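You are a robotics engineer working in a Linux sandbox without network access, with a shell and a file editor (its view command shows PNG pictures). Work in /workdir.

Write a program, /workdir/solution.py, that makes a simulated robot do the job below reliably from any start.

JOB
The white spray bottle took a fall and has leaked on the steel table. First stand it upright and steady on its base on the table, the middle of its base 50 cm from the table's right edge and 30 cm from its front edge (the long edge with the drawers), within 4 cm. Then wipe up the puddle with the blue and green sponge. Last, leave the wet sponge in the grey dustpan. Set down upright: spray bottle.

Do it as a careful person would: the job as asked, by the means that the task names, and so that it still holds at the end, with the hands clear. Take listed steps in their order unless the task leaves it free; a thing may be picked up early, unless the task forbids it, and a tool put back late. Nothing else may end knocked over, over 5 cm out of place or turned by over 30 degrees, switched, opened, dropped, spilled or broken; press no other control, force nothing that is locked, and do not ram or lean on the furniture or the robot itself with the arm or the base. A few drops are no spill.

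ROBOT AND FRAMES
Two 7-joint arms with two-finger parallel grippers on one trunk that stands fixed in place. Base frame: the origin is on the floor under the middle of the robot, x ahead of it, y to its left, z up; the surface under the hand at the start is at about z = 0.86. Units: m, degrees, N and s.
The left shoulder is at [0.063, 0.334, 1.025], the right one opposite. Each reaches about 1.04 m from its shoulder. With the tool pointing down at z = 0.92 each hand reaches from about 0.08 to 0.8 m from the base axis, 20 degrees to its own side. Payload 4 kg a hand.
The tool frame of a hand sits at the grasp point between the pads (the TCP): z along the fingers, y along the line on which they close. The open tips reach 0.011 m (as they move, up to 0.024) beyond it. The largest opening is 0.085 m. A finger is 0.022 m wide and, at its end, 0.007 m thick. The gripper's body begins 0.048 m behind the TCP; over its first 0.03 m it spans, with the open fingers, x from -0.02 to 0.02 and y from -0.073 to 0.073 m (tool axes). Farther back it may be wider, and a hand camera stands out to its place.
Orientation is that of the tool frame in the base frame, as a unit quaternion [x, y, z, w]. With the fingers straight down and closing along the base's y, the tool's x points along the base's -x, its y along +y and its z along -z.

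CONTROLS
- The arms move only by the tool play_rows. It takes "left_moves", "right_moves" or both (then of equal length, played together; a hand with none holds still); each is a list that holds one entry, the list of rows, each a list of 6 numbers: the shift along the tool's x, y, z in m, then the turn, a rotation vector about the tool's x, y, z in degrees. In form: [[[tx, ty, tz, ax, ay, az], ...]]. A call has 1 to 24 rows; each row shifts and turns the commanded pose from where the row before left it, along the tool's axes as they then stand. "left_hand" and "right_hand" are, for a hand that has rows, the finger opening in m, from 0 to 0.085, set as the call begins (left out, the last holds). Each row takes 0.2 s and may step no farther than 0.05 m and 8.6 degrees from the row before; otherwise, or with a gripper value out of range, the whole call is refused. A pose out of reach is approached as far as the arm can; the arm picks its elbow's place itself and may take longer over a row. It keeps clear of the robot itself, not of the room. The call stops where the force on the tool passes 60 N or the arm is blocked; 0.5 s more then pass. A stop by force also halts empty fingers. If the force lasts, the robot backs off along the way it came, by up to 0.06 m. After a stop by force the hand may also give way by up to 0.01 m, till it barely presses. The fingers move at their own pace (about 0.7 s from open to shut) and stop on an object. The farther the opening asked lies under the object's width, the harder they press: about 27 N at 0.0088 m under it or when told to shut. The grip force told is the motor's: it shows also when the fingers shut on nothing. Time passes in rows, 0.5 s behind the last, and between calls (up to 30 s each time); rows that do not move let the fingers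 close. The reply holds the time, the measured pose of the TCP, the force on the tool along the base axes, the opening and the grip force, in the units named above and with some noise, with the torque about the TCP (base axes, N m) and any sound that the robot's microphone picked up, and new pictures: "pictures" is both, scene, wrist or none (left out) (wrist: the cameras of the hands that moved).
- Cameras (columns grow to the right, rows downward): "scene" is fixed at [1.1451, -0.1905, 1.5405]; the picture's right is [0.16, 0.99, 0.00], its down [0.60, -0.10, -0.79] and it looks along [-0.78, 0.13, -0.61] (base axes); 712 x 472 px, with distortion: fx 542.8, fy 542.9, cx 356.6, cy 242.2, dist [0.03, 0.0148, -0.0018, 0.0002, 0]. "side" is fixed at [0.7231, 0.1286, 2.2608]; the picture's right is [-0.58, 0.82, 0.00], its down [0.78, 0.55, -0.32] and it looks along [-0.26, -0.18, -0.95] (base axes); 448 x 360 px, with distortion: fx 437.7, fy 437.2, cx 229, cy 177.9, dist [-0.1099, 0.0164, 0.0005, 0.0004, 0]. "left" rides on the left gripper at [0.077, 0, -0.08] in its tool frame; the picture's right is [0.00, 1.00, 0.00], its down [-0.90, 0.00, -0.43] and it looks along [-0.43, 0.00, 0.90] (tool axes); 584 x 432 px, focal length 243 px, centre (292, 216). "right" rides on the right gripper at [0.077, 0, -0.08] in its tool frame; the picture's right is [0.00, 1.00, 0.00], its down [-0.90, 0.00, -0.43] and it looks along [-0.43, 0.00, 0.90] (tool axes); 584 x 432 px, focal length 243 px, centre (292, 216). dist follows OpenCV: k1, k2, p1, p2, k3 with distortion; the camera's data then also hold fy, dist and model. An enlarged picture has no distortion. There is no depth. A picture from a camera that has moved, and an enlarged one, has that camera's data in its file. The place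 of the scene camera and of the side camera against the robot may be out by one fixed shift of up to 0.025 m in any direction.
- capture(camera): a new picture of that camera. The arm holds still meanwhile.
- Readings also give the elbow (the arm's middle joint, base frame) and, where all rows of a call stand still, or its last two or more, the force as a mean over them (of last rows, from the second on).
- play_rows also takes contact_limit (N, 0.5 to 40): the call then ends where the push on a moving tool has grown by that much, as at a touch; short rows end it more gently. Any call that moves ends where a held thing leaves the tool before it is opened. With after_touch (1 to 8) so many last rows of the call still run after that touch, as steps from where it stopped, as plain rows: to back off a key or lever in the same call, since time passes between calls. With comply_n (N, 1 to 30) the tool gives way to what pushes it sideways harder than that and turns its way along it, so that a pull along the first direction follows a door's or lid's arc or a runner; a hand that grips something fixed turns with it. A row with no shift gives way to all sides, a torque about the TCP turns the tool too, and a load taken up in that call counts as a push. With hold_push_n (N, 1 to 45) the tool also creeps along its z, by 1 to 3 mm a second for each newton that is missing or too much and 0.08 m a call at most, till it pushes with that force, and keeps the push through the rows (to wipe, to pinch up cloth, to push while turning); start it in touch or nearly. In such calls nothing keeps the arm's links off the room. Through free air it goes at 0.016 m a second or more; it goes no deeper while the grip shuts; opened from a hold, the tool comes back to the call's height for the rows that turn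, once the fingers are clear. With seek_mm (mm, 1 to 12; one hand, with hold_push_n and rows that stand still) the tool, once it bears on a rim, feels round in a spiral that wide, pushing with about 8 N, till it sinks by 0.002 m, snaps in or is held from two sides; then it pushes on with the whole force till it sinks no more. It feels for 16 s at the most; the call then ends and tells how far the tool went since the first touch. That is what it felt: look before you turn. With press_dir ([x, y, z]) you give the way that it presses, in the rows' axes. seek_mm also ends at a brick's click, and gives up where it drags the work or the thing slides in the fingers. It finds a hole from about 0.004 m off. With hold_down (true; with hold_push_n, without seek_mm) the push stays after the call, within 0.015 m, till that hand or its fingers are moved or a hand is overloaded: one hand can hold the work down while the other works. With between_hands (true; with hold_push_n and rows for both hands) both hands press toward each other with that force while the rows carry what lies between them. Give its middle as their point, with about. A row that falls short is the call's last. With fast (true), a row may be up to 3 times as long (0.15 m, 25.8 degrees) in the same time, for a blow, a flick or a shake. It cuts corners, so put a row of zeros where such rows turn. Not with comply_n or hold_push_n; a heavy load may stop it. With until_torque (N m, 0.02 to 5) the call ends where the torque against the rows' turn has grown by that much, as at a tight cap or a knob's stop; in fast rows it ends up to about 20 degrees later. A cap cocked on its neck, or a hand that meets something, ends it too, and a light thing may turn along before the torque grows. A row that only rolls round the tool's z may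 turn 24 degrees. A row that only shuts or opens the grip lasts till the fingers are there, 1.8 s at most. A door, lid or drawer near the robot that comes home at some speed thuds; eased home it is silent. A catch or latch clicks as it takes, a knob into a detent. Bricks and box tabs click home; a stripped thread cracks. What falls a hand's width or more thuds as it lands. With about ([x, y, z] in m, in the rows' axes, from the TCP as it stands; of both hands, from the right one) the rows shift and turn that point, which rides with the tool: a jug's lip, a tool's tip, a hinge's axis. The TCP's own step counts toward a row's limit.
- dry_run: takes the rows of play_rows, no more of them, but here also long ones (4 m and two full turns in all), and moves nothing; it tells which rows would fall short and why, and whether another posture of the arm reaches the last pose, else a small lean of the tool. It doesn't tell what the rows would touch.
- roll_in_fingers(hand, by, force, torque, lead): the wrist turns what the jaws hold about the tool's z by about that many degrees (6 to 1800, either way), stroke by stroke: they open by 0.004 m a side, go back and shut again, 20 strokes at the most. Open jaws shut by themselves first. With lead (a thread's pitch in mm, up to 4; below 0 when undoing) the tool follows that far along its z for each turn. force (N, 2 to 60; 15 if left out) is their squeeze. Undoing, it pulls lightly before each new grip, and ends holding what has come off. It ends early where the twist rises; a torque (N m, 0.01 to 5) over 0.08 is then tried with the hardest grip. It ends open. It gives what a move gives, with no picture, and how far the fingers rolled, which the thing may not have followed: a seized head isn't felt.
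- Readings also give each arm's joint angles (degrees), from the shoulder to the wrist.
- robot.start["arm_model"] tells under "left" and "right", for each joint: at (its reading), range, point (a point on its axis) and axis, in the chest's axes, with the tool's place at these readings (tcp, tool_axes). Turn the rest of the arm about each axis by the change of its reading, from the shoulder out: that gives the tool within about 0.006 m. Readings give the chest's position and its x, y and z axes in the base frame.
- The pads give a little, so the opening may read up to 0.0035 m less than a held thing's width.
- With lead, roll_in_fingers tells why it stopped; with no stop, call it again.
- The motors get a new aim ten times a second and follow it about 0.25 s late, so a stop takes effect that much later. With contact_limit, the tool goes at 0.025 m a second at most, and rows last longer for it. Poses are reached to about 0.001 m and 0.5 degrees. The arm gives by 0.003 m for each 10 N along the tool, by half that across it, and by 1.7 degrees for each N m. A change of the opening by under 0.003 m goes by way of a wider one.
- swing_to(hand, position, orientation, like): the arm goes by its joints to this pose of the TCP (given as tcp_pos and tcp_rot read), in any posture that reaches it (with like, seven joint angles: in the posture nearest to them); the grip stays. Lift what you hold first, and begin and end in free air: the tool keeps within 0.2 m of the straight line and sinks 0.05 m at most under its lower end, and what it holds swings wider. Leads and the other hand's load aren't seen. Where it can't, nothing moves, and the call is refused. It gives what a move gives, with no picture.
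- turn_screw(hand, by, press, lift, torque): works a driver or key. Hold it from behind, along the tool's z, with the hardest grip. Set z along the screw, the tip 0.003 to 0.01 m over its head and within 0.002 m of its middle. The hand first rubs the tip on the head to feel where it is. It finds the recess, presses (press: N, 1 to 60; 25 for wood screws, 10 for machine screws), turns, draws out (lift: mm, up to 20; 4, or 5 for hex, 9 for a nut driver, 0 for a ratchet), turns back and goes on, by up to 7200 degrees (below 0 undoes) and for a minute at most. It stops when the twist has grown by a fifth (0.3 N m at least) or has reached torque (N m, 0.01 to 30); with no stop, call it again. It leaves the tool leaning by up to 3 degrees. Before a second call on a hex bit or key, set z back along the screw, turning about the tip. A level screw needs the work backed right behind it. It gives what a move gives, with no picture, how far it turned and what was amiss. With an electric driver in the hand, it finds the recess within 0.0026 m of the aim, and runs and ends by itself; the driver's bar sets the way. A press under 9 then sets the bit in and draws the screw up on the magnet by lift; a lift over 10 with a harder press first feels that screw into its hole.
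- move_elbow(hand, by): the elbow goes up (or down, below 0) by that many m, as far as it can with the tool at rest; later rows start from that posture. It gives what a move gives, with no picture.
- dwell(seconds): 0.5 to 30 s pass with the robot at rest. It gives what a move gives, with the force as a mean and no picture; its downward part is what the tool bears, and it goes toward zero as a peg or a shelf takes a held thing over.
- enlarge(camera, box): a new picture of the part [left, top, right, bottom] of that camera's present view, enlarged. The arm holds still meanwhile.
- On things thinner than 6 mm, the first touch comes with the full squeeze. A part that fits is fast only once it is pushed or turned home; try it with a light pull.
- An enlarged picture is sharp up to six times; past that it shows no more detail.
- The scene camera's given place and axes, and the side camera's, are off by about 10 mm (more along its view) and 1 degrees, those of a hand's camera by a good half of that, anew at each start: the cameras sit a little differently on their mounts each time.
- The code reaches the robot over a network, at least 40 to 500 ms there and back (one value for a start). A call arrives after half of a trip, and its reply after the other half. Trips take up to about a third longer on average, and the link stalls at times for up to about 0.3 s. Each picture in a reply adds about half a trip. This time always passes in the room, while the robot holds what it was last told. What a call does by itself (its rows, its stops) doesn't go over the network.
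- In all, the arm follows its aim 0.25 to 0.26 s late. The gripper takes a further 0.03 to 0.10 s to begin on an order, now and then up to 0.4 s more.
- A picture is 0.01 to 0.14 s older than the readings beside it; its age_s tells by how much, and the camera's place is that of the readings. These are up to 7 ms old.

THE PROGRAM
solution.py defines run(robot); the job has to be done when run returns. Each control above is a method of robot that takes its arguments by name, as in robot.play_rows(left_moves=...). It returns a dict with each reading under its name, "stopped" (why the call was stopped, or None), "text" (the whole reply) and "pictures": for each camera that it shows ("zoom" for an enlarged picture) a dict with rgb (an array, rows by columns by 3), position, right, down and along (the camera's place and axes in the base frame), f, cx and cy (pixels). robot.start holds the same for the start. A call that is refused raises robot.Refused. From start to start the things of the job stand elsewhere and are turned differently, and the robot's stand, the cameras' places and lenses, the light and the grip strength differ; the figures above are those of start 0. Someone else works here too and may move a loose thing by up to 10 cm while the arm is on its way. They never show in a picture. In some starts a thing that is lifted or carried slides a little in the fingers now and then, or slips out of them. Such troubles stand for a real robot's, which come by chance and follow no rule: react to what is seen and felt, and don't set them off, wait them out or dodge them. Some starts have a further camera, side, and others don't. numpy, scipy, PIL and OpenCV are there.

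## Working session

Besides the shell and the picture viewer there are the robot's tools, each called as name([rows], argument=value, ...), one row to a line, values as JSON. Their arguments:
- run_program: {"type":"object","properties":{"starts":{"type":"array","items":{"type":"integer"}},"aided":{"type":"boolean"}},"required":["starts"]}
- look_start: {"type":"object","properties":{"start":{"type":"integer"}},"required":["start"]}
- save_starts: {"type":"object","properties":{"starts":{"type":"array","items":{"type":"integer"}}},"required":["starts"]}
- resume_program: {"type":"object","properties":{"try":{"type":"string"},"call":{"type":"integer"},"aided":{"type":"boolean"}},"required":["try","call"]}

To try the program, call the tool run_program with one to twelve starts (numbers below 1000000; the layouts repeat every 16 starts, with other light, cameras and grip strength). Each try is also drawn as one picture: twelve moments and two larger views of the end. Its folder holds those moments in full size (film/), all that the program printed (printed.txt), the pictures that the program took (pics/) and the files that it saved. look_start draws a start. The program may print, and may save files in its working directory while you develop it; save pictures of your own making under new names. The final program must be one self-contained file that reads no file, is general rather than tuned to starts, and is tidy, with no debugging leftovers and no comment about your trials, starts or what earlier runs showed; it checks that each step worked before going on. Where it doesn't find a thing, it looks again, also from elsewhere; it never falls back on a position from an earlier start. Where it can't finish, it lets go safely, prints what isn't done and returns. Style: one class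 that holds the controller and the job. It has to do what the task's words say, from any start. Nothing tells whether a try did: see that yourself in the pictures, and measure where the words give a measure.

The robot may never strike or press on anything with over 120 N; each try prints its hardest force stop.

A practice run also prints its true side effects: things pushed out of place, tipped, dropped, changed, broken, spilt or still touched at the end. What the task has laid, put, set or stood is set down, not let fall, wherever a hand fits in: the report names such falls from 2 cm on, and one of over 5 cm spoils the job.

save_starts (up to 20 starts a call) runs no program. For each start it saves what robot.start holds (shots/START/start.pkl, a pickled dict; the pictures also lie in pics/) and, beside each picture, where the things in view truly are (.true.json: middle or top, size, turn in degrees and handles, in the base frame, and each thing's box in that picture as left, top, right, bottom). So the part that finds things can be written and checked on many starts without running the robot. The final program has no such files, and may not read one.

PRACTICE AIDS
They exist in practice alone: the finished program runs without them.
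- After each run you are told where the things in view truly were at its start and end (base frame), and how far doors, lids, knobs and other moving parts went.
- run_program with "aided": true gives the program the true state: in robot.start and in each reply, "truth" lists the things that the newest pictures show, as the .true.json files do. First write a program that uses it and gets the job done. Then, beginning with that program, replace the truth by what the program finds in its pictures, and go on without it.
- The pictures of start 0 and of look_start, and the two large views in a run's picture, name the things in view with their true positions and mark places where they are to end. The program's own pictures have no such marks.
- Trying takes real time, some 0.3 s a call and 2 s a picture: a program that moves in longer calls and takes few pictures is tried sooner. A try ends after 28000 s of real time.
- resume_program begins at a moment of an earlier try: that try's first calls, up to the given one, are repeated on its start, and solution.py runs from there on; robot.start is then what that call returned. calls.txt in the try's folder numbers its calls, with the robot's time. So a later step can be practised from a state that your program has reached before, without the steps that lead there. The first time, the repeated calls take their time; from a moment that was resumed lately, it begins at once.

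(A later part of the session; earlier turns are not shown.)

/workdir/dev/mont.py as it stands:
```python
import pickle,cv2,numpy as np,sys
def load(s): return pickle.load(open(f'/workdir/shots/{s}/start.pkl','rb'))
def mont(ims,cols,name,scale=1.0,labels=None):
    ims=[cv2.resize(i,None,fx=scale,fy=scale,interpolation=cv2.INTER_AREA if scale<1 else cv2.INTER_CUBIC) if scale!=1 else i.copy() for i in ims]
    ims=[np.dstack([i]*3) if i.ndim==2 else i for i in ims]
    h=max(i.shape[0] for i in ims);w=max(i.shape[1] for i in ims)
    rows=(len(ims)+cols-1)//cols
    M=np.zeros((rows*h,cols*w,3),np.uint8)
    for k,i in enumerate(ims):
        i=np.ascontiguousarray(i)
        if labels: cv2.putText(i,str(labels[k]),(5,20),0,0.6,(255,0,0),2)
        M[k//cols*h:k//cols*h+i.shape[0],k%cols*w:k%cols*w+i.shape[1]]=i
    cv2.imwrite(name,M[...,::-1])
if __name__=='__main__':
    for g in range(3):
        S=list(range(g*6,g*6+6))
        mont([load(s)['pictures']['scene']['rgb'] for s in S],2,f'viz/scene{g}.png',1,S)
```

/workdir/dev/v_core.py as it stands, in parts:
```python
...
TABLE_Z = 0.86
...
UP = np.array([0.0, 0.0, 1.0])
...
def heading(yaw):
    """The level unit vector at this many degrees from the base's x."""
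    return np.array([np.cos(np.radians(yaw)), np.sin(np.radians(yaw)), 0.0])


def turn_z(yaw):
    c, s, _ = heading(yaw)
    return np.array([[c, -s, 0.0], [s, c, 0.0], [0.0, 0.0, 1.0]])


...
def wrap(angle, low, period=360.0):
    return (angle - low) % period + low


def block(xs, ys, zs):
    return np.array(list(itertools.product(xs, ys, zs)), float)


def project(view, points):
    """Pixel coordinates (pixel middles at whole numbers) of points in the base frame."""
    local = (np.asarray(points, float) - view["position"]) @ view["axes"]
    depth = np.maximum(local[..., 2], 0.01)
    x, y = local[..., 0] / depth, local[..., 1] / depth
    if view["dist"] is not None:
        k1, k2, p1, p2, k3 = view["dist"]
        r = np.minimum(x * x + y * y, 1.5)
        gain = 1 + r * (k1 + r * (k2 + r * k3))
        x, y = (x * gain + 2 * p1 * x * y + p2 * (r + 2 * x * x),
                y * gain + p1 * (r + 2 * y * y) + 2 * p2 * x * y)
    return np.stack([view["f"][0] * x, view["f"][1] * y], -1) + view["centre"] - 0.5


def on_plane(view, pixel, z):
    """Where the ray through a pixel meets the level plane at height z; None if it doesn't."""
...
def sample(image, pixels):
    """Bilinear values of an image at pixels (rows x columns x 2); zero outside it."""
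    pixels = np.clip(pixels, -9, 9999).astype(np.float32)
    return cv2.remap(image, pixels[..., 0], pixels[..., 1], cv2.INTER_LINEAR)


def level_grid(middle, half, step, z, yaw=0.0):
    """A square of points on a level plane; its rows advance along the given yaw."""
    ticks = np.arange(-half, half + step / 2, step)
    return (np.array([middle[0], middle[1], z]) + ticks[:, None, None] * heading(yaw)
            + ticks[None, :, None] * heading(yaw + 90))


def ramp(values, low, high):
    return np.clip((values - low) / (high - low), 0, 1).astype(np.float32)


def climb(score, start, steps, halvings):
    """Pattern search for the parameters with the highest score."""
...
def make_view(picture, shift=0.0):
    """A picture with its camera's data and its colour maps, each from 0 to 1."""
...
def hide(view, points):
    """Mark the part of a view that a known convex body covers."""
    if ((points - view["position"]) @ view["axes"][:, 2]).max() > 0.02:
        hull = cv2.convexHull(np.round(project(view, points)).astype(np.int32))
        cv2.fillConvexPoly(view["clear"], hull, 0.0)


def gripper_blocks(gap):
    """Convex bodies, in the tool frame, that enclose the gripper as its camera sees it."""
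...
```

View /workdir/viz/b.png

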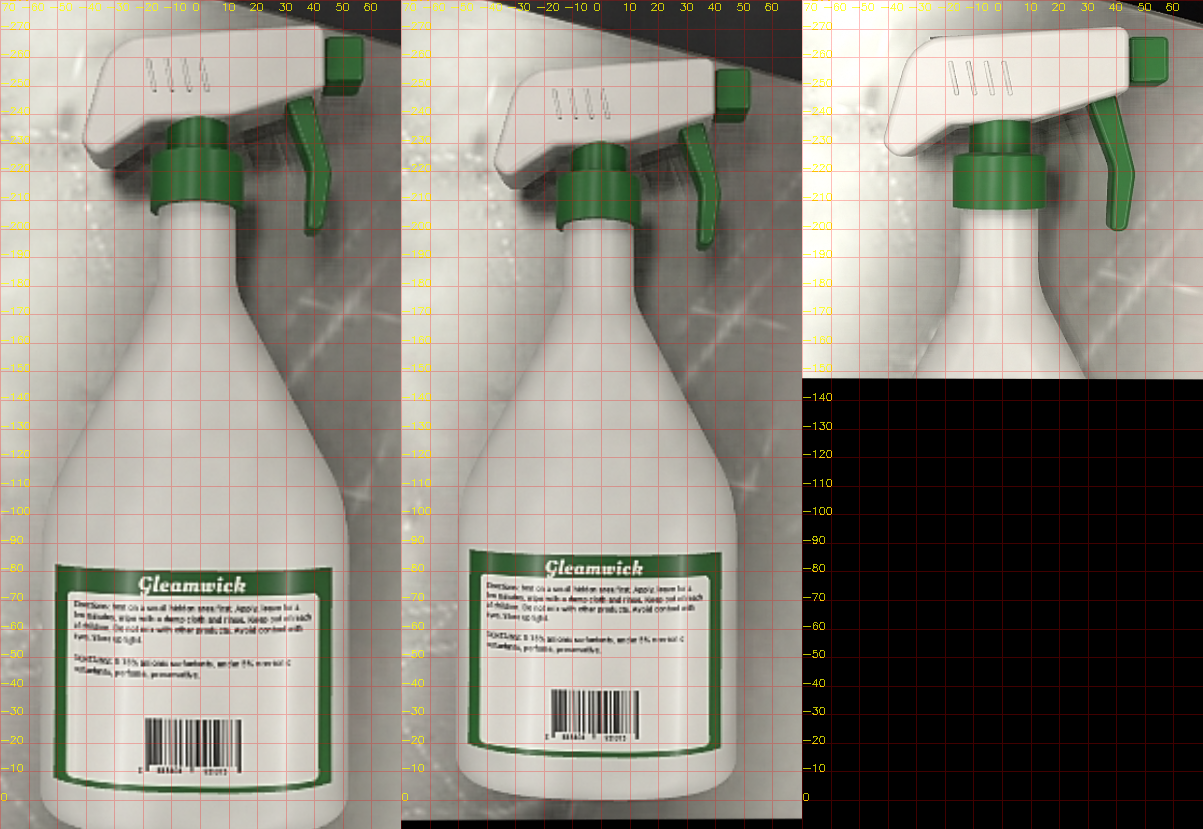

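View /workdir/viz/c.png

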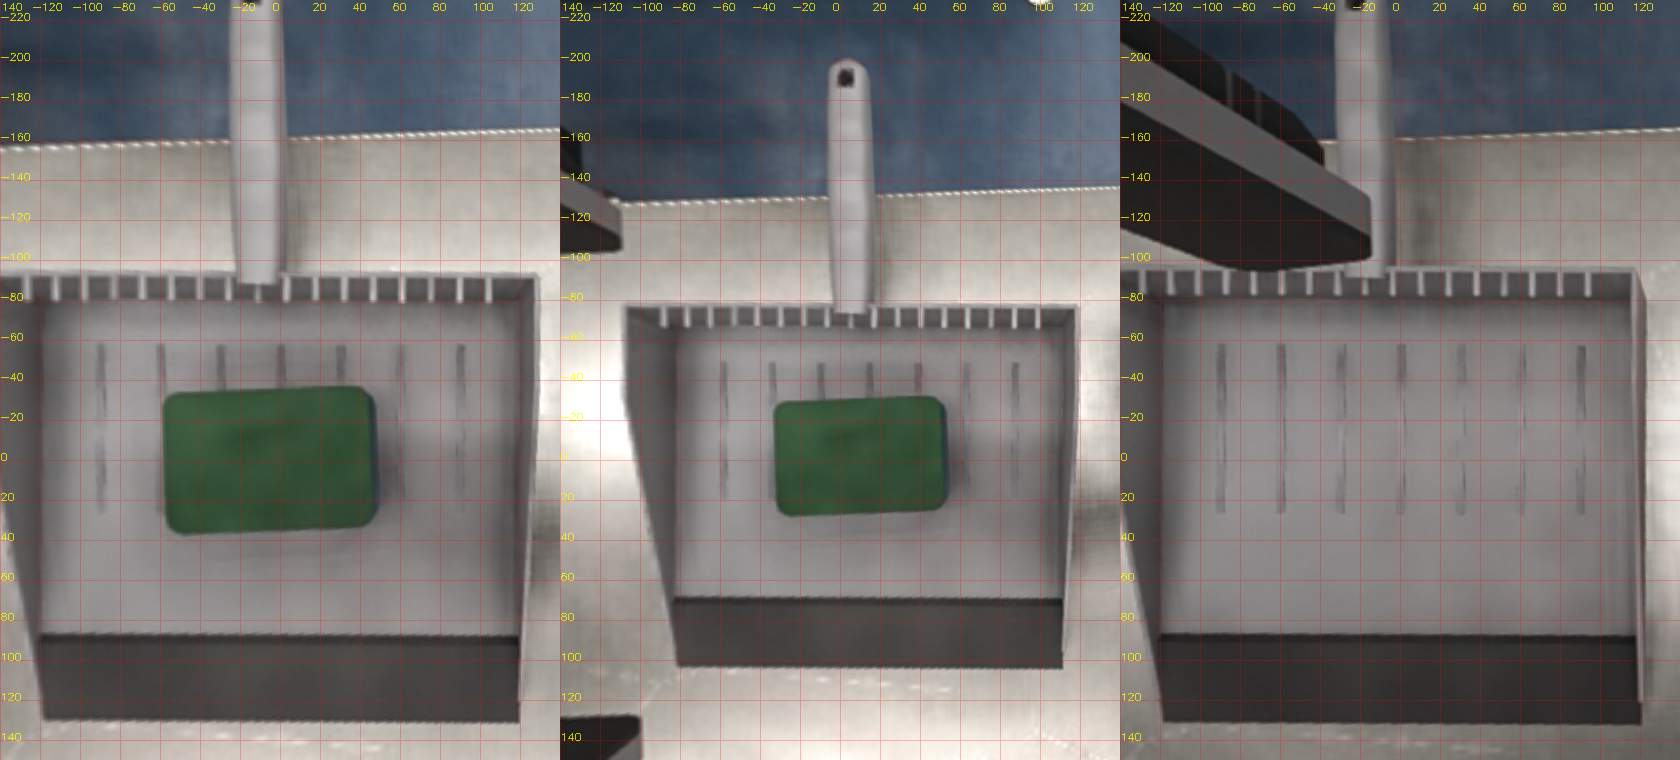

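```bash
cd /workdir/dev; cat > v_find.py <<'E'


# ---------------------------------------------------------------- the bottle and the sponge

WHITE, GREEN, BLUE, PRINTED = 1, 2, 3, 4
BOTTLE_HALF_THICK = 0.028
GRIP_HEIGHT = 0.189
SPONGE_SIZE = np.array([0.09, 0.06, 0.032])


def oval(half_x, half_y, heights, power=2.0, angles=np.arange(0, 360, 30)):
    c, s = np.cos(np.radians(angles)), np.sin(np.radians(angles))
    x, y = np.sign(c) * abs(c) ** (2 / power), np.sign(s) * abs(s) ** (2 / power)
    return np.concatenate([np.column_stack([half_x * x, half_y * y, np.full(len(x), z)])
                           for z in heights])


def slab(outline, half_thick):
    return np.array([(x, y, z) for x, z in outline for y in (-half_thick, half_thick)])


def make_model(parts, rests):
    """parts: (colour, corners, facing) of convex solids, or of patches on the first solid.

    rests: for each way of resting, the axes and the origin's place at yaw 0.
    """
    ends = np.cumsum([len(corners) for _, corners, _ in parts])
    return {"points": np.concatenate([corners for _, corners, _ in parts]),
            "parts": [(colour, slice(end - len(corners), end))
                      for (colour, corners, _), end in zip(parts, ends)],
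            "middles": np.array([corners.mean(0) for _, corners, _ in parts]),
            "facing": np.array([facing or (0, 0, 0) for _, _, facing in parts], float),
            "rests": {name: (np.array(axes, float).T, np.array(origin) + TABLE_Z * UP)
                      for name, (axes, origin) in rests.items()}}


def bottle_model():
    """The origin is the middle of the base; x points along the nozzle, z up to the head.

    The place of a pose is that of the neck where it is gripped. Lying, its yaw points from the
    neck to the base; standing, it is the yaw of a hand that faces a flat side.
    """
    parts = [
        (WHITE, np.vstack([oval(0.053, 0.029, (0.004, 0.105), 2.4), oval(0.014, 0.014, (0.178,))]),
         None),
        (WHITE, oval(0.0135, 0.0135, (0.178, 0.207)), None),
        (GREEN, oval(0.016, 0.016, (0.207, 0.226)), None),
        (GREEN, oval(0.0105, 0.0105, (0.227, 0.239)), None),
        (WHITE, slab([(-0.036, 0.24), (0.01, 0.239), (0.044, 0.25), (0.043, 0.27),
                      (-0.026, 0.266)], 0.014), None),
        (GREEN, block((0.045, 0.058), (-0.008, 0.008), (0.251, 0.267)), None),
        (GREEN, slab([(0.032, 0.244), (0.041, 0.246), (0.0465, 0.22), (0.039, 0.22)], 0.005), None),
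        (GREEN, slab([(0.039, 0.22), (0.0465, 0.22), (0.044, 0.201), (0.038, 0.201)], 0.005), None)]
    label = [(GREEN, (33, 41), (0.015, 0.086)), (GREEN, (139, 147), (0.015, 0.086)),
             (PRINTED, (41, 90), (0.015, 0.078)), (PRINTED, (90, 139), (0.015, 0.078)),
             (GREEN, (41, 66), (0.078, 0.086)), (GREEN, (114, 139), (0.078, 0.086)),
             (PRINTED, (66, 114), (0.078, 0.086))]
    for side in (1, -1):
        for colour, (first, last), heights in label:
            patch = oval(0.053, 0.029, heights, 2.4, side * np.linspace(first, last, 3))
            parts.append((colour, patch, tuple(patch.mean(0) / (0.053 ** 2, 0.029 ** 2, np.inf))))
    lying = (GRIP_HEIGHT, 0, BOTTLE_HALF_THICK)
    return make_model(parts, {
        "lying": ([(0, 1, 0), (0, 0, -1), (-1, 0, 0)], lying),
        "lying, turned over": ([(0, -1, 0), (0, 0, 1), (-1, 0, 0)], lying),
        "standing": ([(0, 1, 0), (-1, 0, 0), (0, 0, 1)], (0, 0, 0))})


def sponge_model():
    """The origin is the sponge's middle. The yaw of a pose lies along its long side."""
    x, y, z = SPONGE_SIZE / 2

    def layer(low, high):
        return np.vstack([block((-x, x), (0.005 - y, y - 0.005), (low, high)),
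                          block((0.005 - x, x - 0.005), (-y, y), (low, high))])

    return make_model([(BLUE, layer(-z, z - 0.008), None), (GREEN, layer(z - 0.008, z), None)], {
        "flat": ([(1, 0, 0), (0, 1, 0), (0, 0, 1)], (0, 0, z)),
        "upside down": ([(1, 0, 0), (0, -1, 0), (0, 0, -1)], (0, 0, z)),
        "on edge": ([(1, 0, 0), (0, 0, 1), (0, -1, 0)], (0, 0, y))})


BOTTLE, SPONGE = bottle_model(), sponge_model()


def place_model(model, rest, pose):
    """The axes and the origin of a model that rests at (x, y, yaw)."""
    axes, origin = model["rests"][rest]
    turn = turn_z(pose[2])
    return turn @ axes, turn @ origin + (pose[0], pose[1], 0.0)


def paint(model, axes, origin, view):
    """The model's colours as this view would show them, and the window that they fill."""
    pixels = project(view, model["points"] @ axes.T + origin)
    size = view["clear"].shape[::-1]
    low = np.clip(np.floor(pixels.min(0)), 0, size).astype(int)
    high = np.clip(np.ceil(pixels.max(0)) + 1, 0, size).astype(int)
    canvas = np.zeros((high - low)[::-1], np.uint8)
    if canvas.size:
        corners = np.round((np.clip(pixels, -2000, 2000) - low) * 16).astype(np.int32)
        to_eye = (view["position"] - origin) @ axes - model["middles"]
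        is_patch = model["facing"].any(1)
        distance = np.linalg.norm(to_eye, axis=1)
        distance[is_patch] = distance[0] - 1e-6
        shown = ~is_patch | ((to_eye * model["facing"]).sum(1) > 0)
        for index in np.argsort(-distance, kind="stable"):
            if shown[index]:
                colour, span = model["parts"][index]
                cv2.fillConvexPoly(canvas, cv2.convexHull(corners[span]), colour, shift=4)
    return canvas, (slice(low[1], high[1]), slice(low[0], high[0]))


def colour_evidence(view):
    """For each colour of a model, how much each pixel speaks for it."""
    green, blue, clear = view["green"], view["blue"], view["clear"]
    dark = 1 - ramp(view["light"], 3.9, 4.4)
    return {WHITE: -np.maximum(green, 0.3 * np.maximum(blue, dark)) * clear,
            GREEN: (2 * green - 1) * clear, BLUE: (2 * blue - 1) * clear}


def fit_model(model, views, seeds, keep=4):
    """The best fits, first to last, among seeds (rest, x, y, yaw) after refining them."""
    evidence = [colour_evidence(view) for view in views]
    colours = {colour for colour, _ in model["parts"]} - {PRINTED}

    def score(rest, pose):
        total = 0.0
        for view, maps in zip(views, evidence):
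            canvas, window = paint(model, *place_model(model, rest, pose), view)
            total += sum(maps[colour][window][canvas == colour].sum() for colour in colours)
        return total

    def describe(rest, pose, total):
        """Adds the share of each colour that is where it should be, and how much is in sight."""
        hits, seen = dict.fromkeys(colours, 0.0), dict.fromkeys(colours, 0.0)
        for view, maps in zip(views, evidence):
            canvas, window = paint(model, *place_model(model, rest, pose), view)
            for colour in colours:
                hits[colour] += maps[colour][window][canvas == colour].sum()
                seen[colour] += view["clear"][window][canvas == colour].sum()
        return {"rest": rest, "place": np.array([pose[0], pose[1], TABLE_Z]), "yaw": pose[2],
                "score": total, "seen": seen,
                "match": {colour: hits[colour] / max(seen[colour], 1.0) for colour in colours}}

    ranked = sorted(seeds, key=lambda seed: -score(seed[0], seed[1:]))
    chosen = []
    for rest, *pose in ranked:
        twins = [other for other in chosen if other[0] == rest
                 and np.hypot(*np.subtract(other[1][:2], pose[:2])) < 0.03]
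        if len(twins) < 2 and len(chosen) < 3 * keep:
            chosen.append((rest, pose))
    rough = [(rest, *climb(lambda p: score(rest, p), pose, (0.006, 0.006, 5), 2))
             for rest, pose in chosen]
    rough.sort(key=lambda fit: -fit[2])
    fine = [describe(rest, *climb(lambda p: score(rest, p), pose, (0.0015, 0.0015, 1.5), 3))
            for rest, pose, _ in rough[:keep]]
    return sorted(fine, key=lambda fit: -fit["score"])


def blob_middles(view, mask, z, least, most):
    """The places, at height z, of a mask's blobs with an area (m^2) within these bounds."""
    _, _, stats, middles = cv2.connectedComponentsWithStats(mask.astype(np.uint8))
    for area, middle in zip(stats[1:, cv2.CC_STAT_AREA], middles[1:]):
        point = on_plane(view, middle, z)
        if point is not None and area >= 12:
            depth = (point - view["position"]) @ view["axes"][:, 2]
            if least < area * (depth / view["f"][0]) ** 2 < most:
                yield point


def find_bottle(views, allowed):
    """The bottle's pose, from its green collar, trigger, nozzle and label; None if not seen."""
    seeds = []
    for view in views:
        mask = cv2.morphologyEx((view["green"] * view["clear"] > 0.5).astype(np.uint8),
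                                cv2.MORPH_OPEN, np.ones((3, 3), np.uint8))
        for rest in BOTTLE["rests"]:
            axes, origin = BOTTLE["rests"][rest]
            collar = axes @ (0, 0, 0.22) + origin
            for point in blob_middles(view, mask, collar[2], 2.5e-4, 2e-3):
                if allowed(point):
                    seeds += [(rest, *(point - turn_z(yaw) @ collar)[:2], yaw)
                              for yaw in range(0, 360, 10)]
    for fit in fit_model(BOTTLE, views, seeds):
        if fit["match"][GREEN] > 0.1 and fit["match"][WHITE] > -0.12 and fit["seen"][GREEN] > 150:
            return fit
    return None


def find_sponge(views, allowed):
    """The sponge's pose; None if it isn't seen."""
    seeds = []
    for view in views:
        green, blue = (view[name] * view["clear"] > 0.5 for name in ("green", "blue"))
        both = cv2.morphologyEx((green | blue).astype(np.uint8), cv2.MORPH_CLOSE,
                                np.ones((3, 3), np.uint8))
        for rest, mask, z in (("flat", green, 0.032), ("upside down", blue, 0.025),
                              ("on edge", both, 0.04)):
            for point in blob_middles(view, mask, TABLE_Z + z, 1.5e-3, 1.2e-2):
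                if allowed(point):
                    yaws = range(0, 360 if rest == "on edge" else 180, 15)
                    seeds += [(rest, point[0], point[1], yaw) for yaw in yaws]
    for fit in fit_model(SPONGE, views, seeds):
        both = fit["score"] / max(sum(fit["seen"].values()), 1.0)
        if both > 0.55 and fit["match"][GREEN] > -0.1 and fit["seen"][GREEN] > 40:
            return fit
    return None


# ---------------------------------------------------------------- the table, pan and puddle

def line_pairs(start, end, across, count):
    """Pairs of points on both sides of a line; the first of each lies toward `across`."""
    return np.linspace(start, end, count)[:, None] + np.outer((1, -1), across)


def pair_steps(views, name, pairs, pose):
    """A map's differences across pairs of points placed at (x, y, yaw), and which are in sight."""
    points = pairs @ turn_z(pose[2]).T + (pose[0], pose[1], TABLE_Z)
    steps, seen = [], []
    for view in views:
        pixels = project(view, points)
        values = sample(view[name], pixels)
        steps.append(values[:, 0] - values[:, 1])
        seen.append(sample(view["clear"], pixels).min(1) > 0.99)
    return np.array(steps), np.array(seen)


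def find_corner(views):
    """The table's front right corner, and the yaw of its right edge; None if not seen."""
    for view in views:
        bright = np.percentile(view["light"], 80)
        cool = 1 - ramp(view["warmth"], -0.2, -0.06)
        view["steel"] = ramp(view["light"], bright - 1.2, bright - 0.5) * (1 - cool)
    step, length, band, best = 0.005, 100, 5, (0.0, None)
    for yaw in range(-24, 25, 2):
        grid = level_grid((0.45, -0.25), 0.7, step, TABLE_Z, yaw)
        steel, seen = 0.0, 1e-6
        for view in views:
            pixels = project(view, grid)
            steel = steel + sample(view["steel"] * view["clear"], pixels)
            seen = seen + sample(view["clear"], pixels)
        steel, known = steel / seen, seen > 0.5
        sides = []
        for axis in (0, 1):
            inside, outside = (np.roll(ndimage.uniform_filter1d(steel, band, axis), k, axis)
                               for k in (-3, 3))
            usable = np.roll(known, -6, axis) & np.roll(known, 6, axis)
            contrast = (inside - outside) * usable
            sides.append(ndimage.uniform_filter1d(contrast, length, 1 - axis, mode="constant",
                                                  origin=-(length // 2)))
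        score = np.sqrt(np.maximum(sides[0], 0) * np.maximum(sides[1], 0))
        at = np.unravel_index(score.argmax(), score.shape)
        if score[at] > best[0]:
            best = (score[at], (*grid[at][:2], yaw))
    if best[0] < 0.25:
        return None
    pose = best[1]
    for across in (0.008, 0.003):
        pairs = np.concatenate([line_pairs((0, 0.01, 0), (0, 0.6, 0), (across, 0, 0), 120),
                                line_pairs((0.01, 0, 0), (0.5, 0, 0), (0, across, 0), 100)])

        def sharpness(trial):
            steps, seen = pair_steps(views, "light", pairs, trial)
            return (np.clip(steps, -1.2, 1.2) * seen).sum()

        pose, _ = climb(sharpness, pose, (across / 2, across / 2, 100 * across), 3)
    return {"place": np.array([pose[0], pose[1], TABLE_Z]), "yaw": pose[2], "score": best[0]}


PAN_BACK, PAN_LIP, PAN_FRONT, PAN_HALF_WIDTH, PAN_HEIGHT = -0.081, 0.087, 0.13, 0.12, 0.064


def pan_cues(e):
    """The dustpan's marks, x from the floor's middle to the lip: (pairs, kind, weight)."""
    w, z, rim = PAN_HALF_WIDTH, 0.003, 0.05

    def crosswise(x, height, across):
        return line_pairs((x, 0.012 - w, height), (x, w - 0.012, height), (across, 0, 0), 24)

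    def mirrored(start, end, count):
        pairs = line_pairs(start, end, (0, e, 0), count)
        return np.concatenate([pairs, pairs * (1, -1, 1)])

    return [(crosswise(PAN_LIP, z, -e), "lighter", 1.0),
            (crosswise(PAN_FRONT, 0.001, e), "edge", 0.5),
            (mirrored((PAN_LIP + 0.005, w, z), (PAN_FRONT - 0.005, w, z), 6), "lighter", 0.4),
            (crosswise(PAN_BACK - 0.002, rim, e), "edge", 0.3),
            (mirrored((PAN_BACK, w, rim), (PAN_LIP, w, 0.017), 12), "edge", 0.3),
            (crosswise((PAN_LIP + PAN_FRONT) / 2, z, 0.011), "even", 1.0),
            (crosswise(PAN_LIP - 0.03, z, 0.017), "even", 1.0)]


def pan_seeds(view):
    """Poses (x, y, yaw) at which a dark, even strip borders on an even, lighter floor."""
    step, seeds = 0.005, []
    grey = view["clear"] * (abs(view["warmth"]) < 0.18)
    for yaw in range(0, 360, 6):
        grid = level_grid((0.55, -0.15), 0.6, step, TABLE_Z + 0.003, yaw)
        pixels = project(view, grid)
        light, usable = sample(view["light"], pixels), sample(grey, pixels)
        far, floor, lip, tip, beyond = (np.roll(light, -k, 0) for k in (-10, -2, 2, 6, 11))
        cue = (np.clip(floor - lip, 0, 0.5) + 0.5 * np.minimum(abs(beyond - tip), 0.5)
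               - 2 * np.minimum(abs(far - floor), 0.3) - 2 * np.minimum(abs(lip - tip), 0.3))
        cue *= np.roll(usable, 2, 0) * np.roll(usable, -6, 0) * (floor - lip > 0.2)
        cue = ndimage.uniform_filter(cue, (1, 44), mode="constant")
        for _ in range(2):
            row, column = np.unravel_index(cue.argmax(), cue.shape)
            seeds.append((cue[row, column], *(grid[row, column] - PAN_LIP * heading(yaw))[:2], yaw))
            cue[max(row - 8, 0):row + 8, max(column - 30, 0):column + 30] = 0
    return [seed[1:] for seed in sorted(seeds, reverse=True)[:10]]


def find_pan(views, allowed):
    """The middle of the dustpan's floor and the yaw toward its lip; None if not seen."""
    def marks(cues, pose):
        values = []
        for pairs, kind, weight in cues:
            steps, seen = pair_steps(views, "light", pairs, pose)
            value = {"lighter": np.clip(steps / 0.45, -1, 1),
                     "edge": np.minimum(abs(steps) / 0.3, 1),
                     "even": -np.minimum(abs(steps) / 0.3, 1)}[kind]
            values.append(weight * (value * seen).sum() / max(seen.sum(), 0.5 * seen.size))
        return np.array(values)

    wide, narrow, fits = pan_cues(0.008), pan_cues(0.004), []
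    for seed in [seed for view in views for seed in pan_seeds(view) if allowed(seed)]:
        fits.append(climb(lambda p: marks(wide, p).sum(), seed, (0.012, 0.012, 3), 2))
    for pose, _ in sorted(fits, key=lambda fit: -fit[1])[:3]:
        pose, total = climb(lambda p: marks(narrow, p).sum(), pose, (0.004, 0.004, 1), 2)
        if total > 1.2 and marks(narrow, pose)[0] > 0.6 and allowed(pose):
            return {"place": np.array([pose[0], pose[1], TABLE_Z]), "yaw": pose[2],
                    "score": total, "marks": marks(narrow, pose)}
    return None


def stain_map(view, grid):
    """How much warmer in colour than the steel around it each point of the table looks."""
    pixels = project(view, grid)
    warmth, seen = sample(view["warmth"], pixels), sample(view["clear"], pixels) > 0.99
    steel = seen & (sample(view["light"], pixels) > 4.4) & (abs(warmth) < 0.15)
    return (warmth - (np.median(warmth[steel]) if steel.any() else 0.0)) * seen, seen


def find_puddle(views, middle, half, allowed):
    """The wet points of the table: an orange patch that lies flat, so that two views agree."""
    step = 0.002
    grid = level_grid(middle, half, step, TABLE_Z)
    maps = [stain_map(view, grid) for view in views]
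    votes, seen = sum(stain > 0.12 for stain, _ in maps), sum(seen for _, seen in maps)
    patches, count = ndimage.label(ndimage.binary_closing(votes > 0, iterations=3))
    best = (0.0, None)
    for index, window in enumerate(ndimage.find_objects(patches), 1):
        patch = patches[window] == index
        agreed = patch & (votes[window] >= np.maximum(2, seen[window] - 1))
        share, area = agreed.sum() / patch.sum(), agreed.sum() * step ** 2
        points = grid[window][ndimage.binary_fill_holes(patch)]
        if share > 0.45 and 8e-4 < area < 0.04 and share > best[0] and allowed(points.mean(0)):
            best = (share, points)
    return best[1]
E
cat > tl.py <<'E'
import pickle,json,time,sys,numpy as np,cv2
exec(open('/workdir/dev/v_core.py').read()+open('/workdir/dev/v_find.py').read())
from mont import mont,load
np.set_printoptions(precision=3,suppress=True,linewidth=170)
cal=pickle.load(open('/workdir/dev/cal.pkl','rb'))
def sview(s,h,d=None):
    d=d or load(s);p=d['pictures'][h]
    if h in('scene','side'): return make_view(p)
    A=Rotation.from_quat(d[h+'_tcp_rot']).as_matrix(); t=np.array(d[h+'_tcp_pos'])
    v=make_view(p,A@cal[s,h][0])
    for b in gripper_blocks(0.085): hide(v,b@A.T+t)
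    return v
def truth(s):
    T={}
    for th in json.load(open(f'/workdir/shots/{s}/pics/000_scene.true.json'))['things']: T.setdefault(th['name'],{}).update(th)
    return T
def near(p): return 0.1<p[0]<0.95 and abs(p[1])<0.65
E
cat > t_all.py <<'E'
from tl import *
what=sys.argv[1]; S=range(int(sys.argv[2]),int(sys.argv[3])); cams=sys.argv[4].split(',')
E=[]
for s in S:
    T=truth(s); V=[sview(s,c) for c in cams]; t0=time.time()
    if what=='b':
        f=find_bottle(V,near); b=T['spray bottle']; a=b['yaw']+90
        g=np.array(b['centre'])-0.054*heading(a)-0.002*heading(a+90)
        e=None if f is None else [*(turn_z(-a)@(f['place']-g))[:2]*1000,wrap(f['yaw']-a,-180),f['match'][GREEN],f['match'][WHITE],f['rest']=='lying']
    if what=='s':
        f=find_sponge(V,near); b=T['sponge']; k=np.array(b['corners']); d=max([k[0]-k[1],k[1]-k[2]],key=np.linalg.norm); a=np.degrees(np.arctan2(d[1],d[0]))
        e=None if f is None else [*(f['place']-b['centre'])[:2]*1000,wrap(f['yaw']-a,-90,180),f['match'][GREEN],f['score']/sum(f['seen'].values()),f['rest']=='flat']
    if what=='c':
        f=find_corner(V); b=np.array(T['buffer table']['top'])+[-0.39,-0.71,0]
        e=None if f is None else [*(f['place']-b)[:2]*1000,f['yaw'],f['score']]
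    if what=='p':
        f=find_pan(V,near); b=T['dustpan']
        e=None if f is None else [*(f['place']-b['top'])[:2]*1000,wrap(f['yaw']-b['yaw'],-180),f['score'],*f['marks']]
    if what=='w':
        f=find_puddle(V,(0.55,0),0.55,near); b=np.array(T['buffer table']['top'])+[-0.39,-0.71,0]
        e=None if f is None else [*(f.mean(0)-b)[:2]*1000,*np.ptp(f,axis=0)[:2]*1000,len(f)*0.04]
    if e is None: print(s,'NONE')
    else: E.append([s,*e,time.time()-t0])
E=np.array(E,float); print(what,cams,len(E));print(' mean',E.mean(0)[1:]);print(' std ',E.std(0)[1:]);print(' min ',E.min(0)[1:]);print(' max ',E.max(0)[1:])
bad=np.hypot(*(E[:,1:3]-np.median(E[:,1:3],0)).T)>8
if bad.any(): print(E[bad][:8])
E
(python3 t_all.py b 0 60 left; python3 t_all.py s 0 60 right;python3 t_all.py w 0 60 left,right) > o1.txt 2>&1 &
(python3 t_all.py c 0 60 right; python3 t_all.py p 0 60 right) > o2.txt 2>&1; wait; cat o1.txt o2.txt
```

```text
b ['left'] 60
 mean [-12.847 -36.536  14.302   0.428  -0.006   0.883   0.122]
 std  [36.517 98.811 37.618  0.113  0.011  0.321  0.015]
 min  [-132.438 -390.772   -0.5      0.132   -0.055    0.       0.094]
 max  [  3.794   2.32  135.      0.691  -0.      1.      0.156]
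[[  10.    -132.438 -313.653  135.       0.474   -0.024    0.       0.112]
 [  14.    -107.07  -278.911  110.375    0.589   -0.055    0.       0.132]
 [  26.    -128.297 -319.302  111.5      0.465   -0.018    0.       0.119]
 [  30.    -104.49  -274.891  111.       0.521   -0.051    0.       0.107]
 [  49.     -13.149 -390.772  130.75     0.534   -0.037    0.       0.121]
 [  52.    -127.692 -241.27   101.625    0.549   -0.02     0.       0.115]
 [  58.    -129.52  -317.782  120.5      0.469   -0.025    0.       0.122]]
2 NONE
5 NONE
6 NONE
7 NONE
54 NONE
55 NONE
s ['right'] 54
 mean [-1.6   -0.222 -0.029  0.909  0.86   1.     0.048]
 std  [2.216 2.147 0.769 0.042 0.055 0.    0.012]
 min  [-7.484 -4.969 -2.274  0.808  0.744  1.     0.025]
 max  [2.82  4.674 1.631 0.992 0.973 1.    0.075]
Traceback (most recent call last):
  File "/workdir/dev/t_all.py", line 20, in <module>
    f=find_puddle(V,(0.55,0),0.55,near); b=np.array(T['buffer table']['top'])+[-0.39,-0.71,0]
                                                    ~^^^^^^^^^^^^^^^^
KeyError: 'buffer table'
Traceback (most recent call last):
  File "/workdir/dev/t_all.py", line 14, in <module>
    f=find_corner(V); b=np.array(T['buffer table']['top'])+[-0.39,-0.71,0]
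                                 ~^^^^^^^^^^^^^^^^
KeyError: 'buffer table'
4 NONE
8 NONE
12 NONE
13 NONE
14 NONE
18 NONE
20 NONE
24 NONE
30 NONE
31 NONE
34 NONE
40 NONE
46 NONE
49 NONE
50 NONE
56 NONE
p ['right'] 44
 mean [ 1.379 15.016 -4.966  1.876  0.979  0.434  0.308  0.196  0.192 -0.135 -0.098  0.304]
 std  [ 17.72  110.516  22.91    0.209   0.07    0.118   0.044   0.059   0.057   0.056   0.034   0.031]
 min  [ -15.594  -45.967 -123.       1.239    0.672    0.       0.231    0.       0.026   -0.364   -0.164    0.237]
 max  [110.666 738.036   1.5     2.137   1.      0.5     0.4     0.279   0.262  -0.02    0.      0.396]
[[  10.       8.6     -0.338    0.5      1.952    1.       0.5      0.318    0.261    0.152   -0.153   -0.126    0.335]
 [  27.     -12.      -0.      -0.5      1.874    0.987    0.5      0.309    0.149    0.195   -0.135   -0.133    0.325]
 [  28.       6.676   -7.566    0.5      1.745    0.75     0.5      0.307    0.219    0.114   -0.066   -0.079    0.274]
 [  29.       7.      -5.       0.5      1.535    1.       0.208    0.26     0.144    0.114   -0.119   -0.072    0.257]
 [  36.      10.539    7.398    0.       1.716    1.       0.362    0.31     0.164    0.098   -0.154   -0.063    0.301]
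 [  37.      -9.502  -45.967  -95.       1.246    0.672    0.357    0.4      0.052    0.18    -0.364   -0.053    0.293]
 [  38.     110.666  738.036 -123.       1.239    0.994    0.197    0.358    0.       0.026   -0.336    0.       0.291]
 [  41.     -15.594   -1.49     0.5      1.846    0.998    0.5      0.313    0.179    0.159   -0.149   -0.153    0.308]]
```

```bash
cd /workdir/dev; python3 - <<'E'
s=open('v_find.py').read()
s=s.replace('WHITE, GREEN, BLUE, PRINTED = 1, 2, 3, 4','WHITE, GREEN, BLUE, BORDER, PRINTED, AROUND = range(1, 7)')
s=s.replace('''    label = [(GREEN, (33, 41), (0.015, 0.086)), (GREEN, (139, 147), (0.015, 0.086)),
             (PRINTED, (41, 90), (0.015, 0.078)), (PRINTED, (90, 139), (0.015, 0.078)),
             (GREEN, (41, 66), (0.078, 0.086)), (GREEN, (114, 139), (0.078, 0.086)),''','''    label = [(BORDER, (33, 41), (0.015, 0.086)), (BORDER, (139, 147), (0.015, 0.086)),
             (PRINTED, (41, 90), (0.015, 0.078)), (PRINTED, (90, 139), (0.015, 0.078)),
             (BORDER, (41, 66), (0.078, 0.086)), (BORDER, (114, 139), (0.078, 0.086)),''')
s=s.replace('''    low = np.clip(np.floor(pixels.min(0)), 0, size).astype(int)
    high = np.clip(np.ceil(pixels.max(0)) + 1, 0, size).astype(int)''','''    low = np.clip(np.floor(pixels.min(0)) - 5, 0, size).astype(int)
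    high = np.clip(np.ceil(pixels.max(0)) + 6, 0, size).astype(int)''')
s=s.replace('''colour, shift=4)
''','''colour, shift=4)
        canvas[(cv2.dilate(canvas, np.ones((9, 9), np.uint8)) > 0) & (canvas == 0)] = AROUND
''')
s=s.replace('''            GREEN: (2 * green - 1) * clear, BLUE: (2 * blue - 1) * clear}''','''            GREEN: (2 * green - 1) * clear, BORDER: (2 * green - 1) * clear,
            BLUE: (2 * blue - 1) * clear, AROUND: -green * clear}''')
s=s.replace("colours = {colour for colour, _ in model[\"parts\"]} - {PRINTED}","colours = {colour for colour, _ in model[\"parts\"]} - {PRINTED} | {AROUND}")
s=s.replace('''        if fit["match"][GREEN] > 0.1 and fit["match"][WHITE] > -0.12 and fit["seen"][GREEN] > 150:
            return fit''','''        match = fit["match"]
        if (match[GREEN] > 0.1 and fit["seen"][GREEN] > 100 and match[WHITE] > -0.1
                and match[AROUND] > -0.15):
            return fit''')
a=s.index('def find_sponge'); b=s.index('# ---------------------------------------------------------------- the table, pan')
s=s[:a]+'''def find_sponge(views, allowed):
    """The sponge's pose; None if it isn't seen."""
    for rest, names, z, span in (("flat", ("green",), 0.032, 180),
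                                 ("on edge", ("green", "blue"), 0.04, 360),
                                 ("upside down", ("blue",), 0.025, 180)):
        seeds = []
        for view in views:
            mask = sum(view[name] for name in names) * view["clear"] > 0.5
            mask = cv2.morphologyEx(mask.astype(np.uint8), cv2.MORPH_CLOSE, np.ones((3, 3), np.uint8))
            seeds += [(rest, point[0], point[1], yaw)
                      for point in blob_middles(view, mask, TABLE_Z + z, 1.5e-3, 1.5e-2)
                      if allowed(point) for yaw in range(0, span, 15)]
        for fit in fit_model(SPONGE, views, seeds):
            seen = fit["seen"]
            if (fit["score"] > 0.55 * (seen[GREEN] + seen[BLUE]) and seen[GREEN] > 40
                    and fit["match"][GREEN] > 0.1):
                return fit
    return None


'''+s[b:]
s=s.replace('total > 1.2 and','total > 1.4 and')
open('v_find.py','w').write(s)
s=open('tl.py').read()
s=s.replace("    for th in json.load(open(f'/workdir/shots/{s}/pics/000_scene.true.json'))['things']: T","    for c in ('scene','left','right','side'):\n      for th in json.load(open(f'/workdir/shots/{s%16}/pics/000_{c}.true.json'))['things']: T")
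open('tl.py','w').write(s)
s=open('t_all.py').read()
s=s.replace("f['score']/sum(f['seen'].values())","f['score']/(f['seen'][GREEN]+f['seen'][BLUE])").replace("f['match'][WHITE],","f['match'][WHITE],f['match'][BORDER],f['match'][AROUND],").replace("print(s,'NONE')","print(s,'NONE',end=' ')")
open('t_all.py','w').write(s)
E
(python3 t_all.py b 0 60 left; python3 t_all.py s 0 60 right;python3 t_all.py w 0 60 left,right) > o1.txt 2>&1 &
(python3 t_all.py c 0 60 right; python3 t_all.py p 0 60 scene;  python3 t_all.py b 0 60 scene; python3 t_all.py s 0 60 scene) > o2.txt 2>&1; wait; cat o1.txt o2.txt
```

```text
b ['left'] 60
 mean [-12.668 -36.422  13.844   0.608  -0.006  -0.297  -0.011   0.883   0.177]
 std  [35.907 98.772 36.458  0.099  0.011  0.359  0.016  0.321  0.023]
 min  [-132.774 -390.398   -0.5      0.398   -0.055   -1.      -0.081    0.       0.137]
 max  [  3.794   2.596 129.25    0.856  -0.      0.307  -0.002   1.      0.231]
[[  10.    -132.774 -312.01   100.       0.607   -0.02    -1.      -0.012    0.       0.18 ]
 [  14.    -106.345 -279.105  109.25     0.856   -0.055   -1.      -0.069    0.       0.157]
 [  26.    -126.945 -320.052  115.75     0.745   -0.019   -1.      -0.062    0.       0.164]
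 [  30.    -104.296 -274.167  115.       0.753   -0.051   -1.      -0.056    0.       0.157]
 [  49.     -13.123 -390.398  129.25     0.818   -0.036   -1.      -0.021    0.       0.198]
 [  52.    -117.303 -240.171  102.375    0.585   -0.016   -1.      -0.081    0.       0.175]
 [  58.    -129.812 -318.869  124.25     0.743   -0.027   -1.      -0.05     0.       0.176]]
s ['right'] 60
 mean [-1.723 -0.197  0.027  0.907  0.851  1.     0.017]
 std  [2.226 2.18  0.692 0.041 0.05  0.    0.002]
 min  [-7.484 -5.357 -1.587  0.815  0.748  1.     0.014]
 max  [2.445 4.674 1.381 0.991 0.958 1.    0.021]
w ['left', 'right'] 60
 mean [133.701 346.654  84.067 105.667  62.261   0.039]
 std  [2.049 3.084 2.279 2.97  3.209 0.004]
 min  [127.952 341.698  78.    100.     56.76    0.033]
 max  [138.973 354.514  90.    112.     70.4     0.055]
[[ 35.    134.655 354.514  84.    108.     66.8     0.039]]
31 NONE 32 NONE c ['right'] 58
 mean [1.223 4.664 0.081 0.713 0.135]
 std  [5.043 5.674 0.84  0.072 0.018]
 min  [-22.344  -4.125  -0.825   0.527   0.108]
 max  [14.5   16.5    4.7    0.911  0.22 ]
[[ 1.     0.875 12.625  0.     0.749  0.14 ]
 [ 2.    -1.25  12.875 -0.3    0.703  0.169]
 [ 6.     1.375 14.    -0.3    0.799  0.146]
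 [ 7.     0.25  13.375  0.3    0.725  0.148]
 [ 8.    -2.    16.5   -0.7    0.688  0.152]
 [ 9.     0.527 12.228  0.25   0.6    0.159]
 [11.     3.125 13.5    0.075  0.778  0.15 ]
 [12.    14.5   -4.125 -0.35   0.764  0.152]]
p ['scene'] 60
 mean [-5.858 -5.445  0.058  1.99   0.999  0.469  0.306  0.204  0.212 -0.111 -0.089  0.353]
 std  [13.596 18.608  0.817  0.196  0.003  0.073  0.075  0.081  0.042  0.023  0.037  0.032]
 min  [-33.    -70.305  -2.      1.522   0.98    0.152   0.141   0.028   0.137  -0.155  -0.205   0.265]
 max  [23.252 34.624  2.     2.336  1.     0.5    0.4    0.3    0.299 -0.046 -0.043  0.429]
[[  0.     23.252   2.266  -2.      2.084   0.98    0.5     0.376   0.296   0.248  -0.111  -0.205   0.348]
 [  1.     -7.747  11.252  -0.5     2.205   1.      0.5     0.372   0.298   0.234  -0.122  -0.078   0.429]
 [  2.    -12.981  13.981  -0.5     1.813   1.      0.152   0.352   0.282   0.195  -0.102  -0.066   0.413]
 [  3.      8.124 -23.623   0.5     2.154   1.      0.497   0.376   0.187   0.24   -0.073  -0.072   0.394]
 [  4.      4.    -34.      0.      1.578   1.      0.291   0.163   0.083   0.205  -0.096  -0.069   0.338]
 [  5.     -7.      8.      0.      1.995   1.      0.5     0.319   0.222   0.179  -0.097  -0.126   0.351]
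 [  6.    -16.612 -70.305  -1.5     1.769   1.      0.5     0.177   0.064   0.213  -0.133  -0.052   0.424]
 [  7.     16.     -9.     -0.5     2.277   1.      0.496   0.4     0.294   0.253  -0.112  -0.055   0.382]]
0 NONE 38 NONE b ['scene'] 58
 mean [ 0.826 12.393  2.166  0.59  -0.007 -0.108 -0.009  0.983  0.174]
 std  [79.196 21.915 10.811  0.144  0.007  0.399  0.008  0.13   0.025]
 min  [-43.114 -30.679  -1.5     0.187  -0.05   -0.82   -0.047   0.      0.114]
 max  [587.08   84.305  83.25    0.812  -0.002   0.513  -0.      1.      0.236]
[[  2.    -12.908  38.279   1.      0.521  -0.002  -0.539  -0.002   1.      0.152]
 [  3.      5.784 -27.047   0.75    0.517  -0.005  -0.733  -0.004   1.      0.137]
 [  4.    -10.835  -2.73   -0.75    0.685  -0.007   0.481  -0.008   1.      0.214]
 [  5.     -5.934  21.154  -0.375   0.684  -0.009   0.433  -0.008   1.      0.192]
 [  6.    -36.171 -30.679   0.      0.685  -0.005   0.359  -0.007   1.      0.18 ]
 [  7.     14.729  -3.716   1.5     0.441  -0.002  -0.436  -0.003   1.      0.16 ]
 [  8.    -12.145  22.711  -0.375   0.735  -0.009   0.264  -0.016   1.      0.152]
 [  9.      0.815 -11.526   1.125   0.812  -0.008   0.442  -0.037   1.      0.199]]
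s ['scene'] 60
 mean [-10.377  -2.796  -0.031   0.875   0.84    1.      0.024]
 std  [15.531 18.321  1.184  0.062  0.038  0.     0.009]
 min  [-40.621 -62.645  -2.681   0.627   0.704   1.      0.016]
 max  [29.295 43.343  2.846  0.978  0.895  1.     0.062]
[[  0.     29.295   2.045  -0.327   0.768   0.784   1.      0.022]
 [  1.    -14.656  12.723  -0.574   0.846   0.825   1.      0.017]
 [  2.    -17.245  19.088   0.601   0.815   0.839   1.      0.02 ]
 [  3.      7.041 -24.657   2.686   0.836   0.803   1.      0.035]
 [  4.    -11.518 -25.509  -0.404   0.939   0.888   1.      0.02 ]
 [  5.     -7.762  10.12   -0.12    0.852   0.866   1.      0.018]
 [  6.    -31.517 -62.645   0.05    0.862   0.857   1.      0.016]
 [  7.     10.141  -6.188  -1.904   0.967   0.85    1.      0.036]]
```

```bash
cd /workdir/dev; cat > t_c.py <<'E'
from tl import *
ims=[];lab=[];R=[]
for s in range(60):
    T=truth(s); v=sview(s,'right'); f=find_corner([v]); b=np.array(T['buffer table']['top'])+[-0.39,-0.71,0]
    e=None if f is None else (f['place']-b)[:2]*1000
    if f is None or abs(f['yaw'])>1.2 or s in (0,8,12,3):
        g=level_grid(b+[0.22,0.22,0],0.32,0.0016,TABLE_Z); px=project(v,g)
        im=sample(load(s)['pictures']['right']['rgb'],px)
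        cv2.line(im,(62,62),(62,400),(255,0,0),1);cv2.line(im,(62,62),(400,62),(255,0,0),1)
        if f is not None:
            q=lambda p:tuple(int(x) for x in ((p-g[0,0])[1::-1]/0.0016))
            for a in (0,90): cv2.line(im,q(f['place']),q(f['place']+0.5*heading(f['yaw']+a)),(0,255,0),1)
        ims.append(im);lab.append(f'{s} {e}')
mont(ims[:8],4,'../viz/a.png',1,lab)
E
python3 t_c.py
```

```text
(no output)
```

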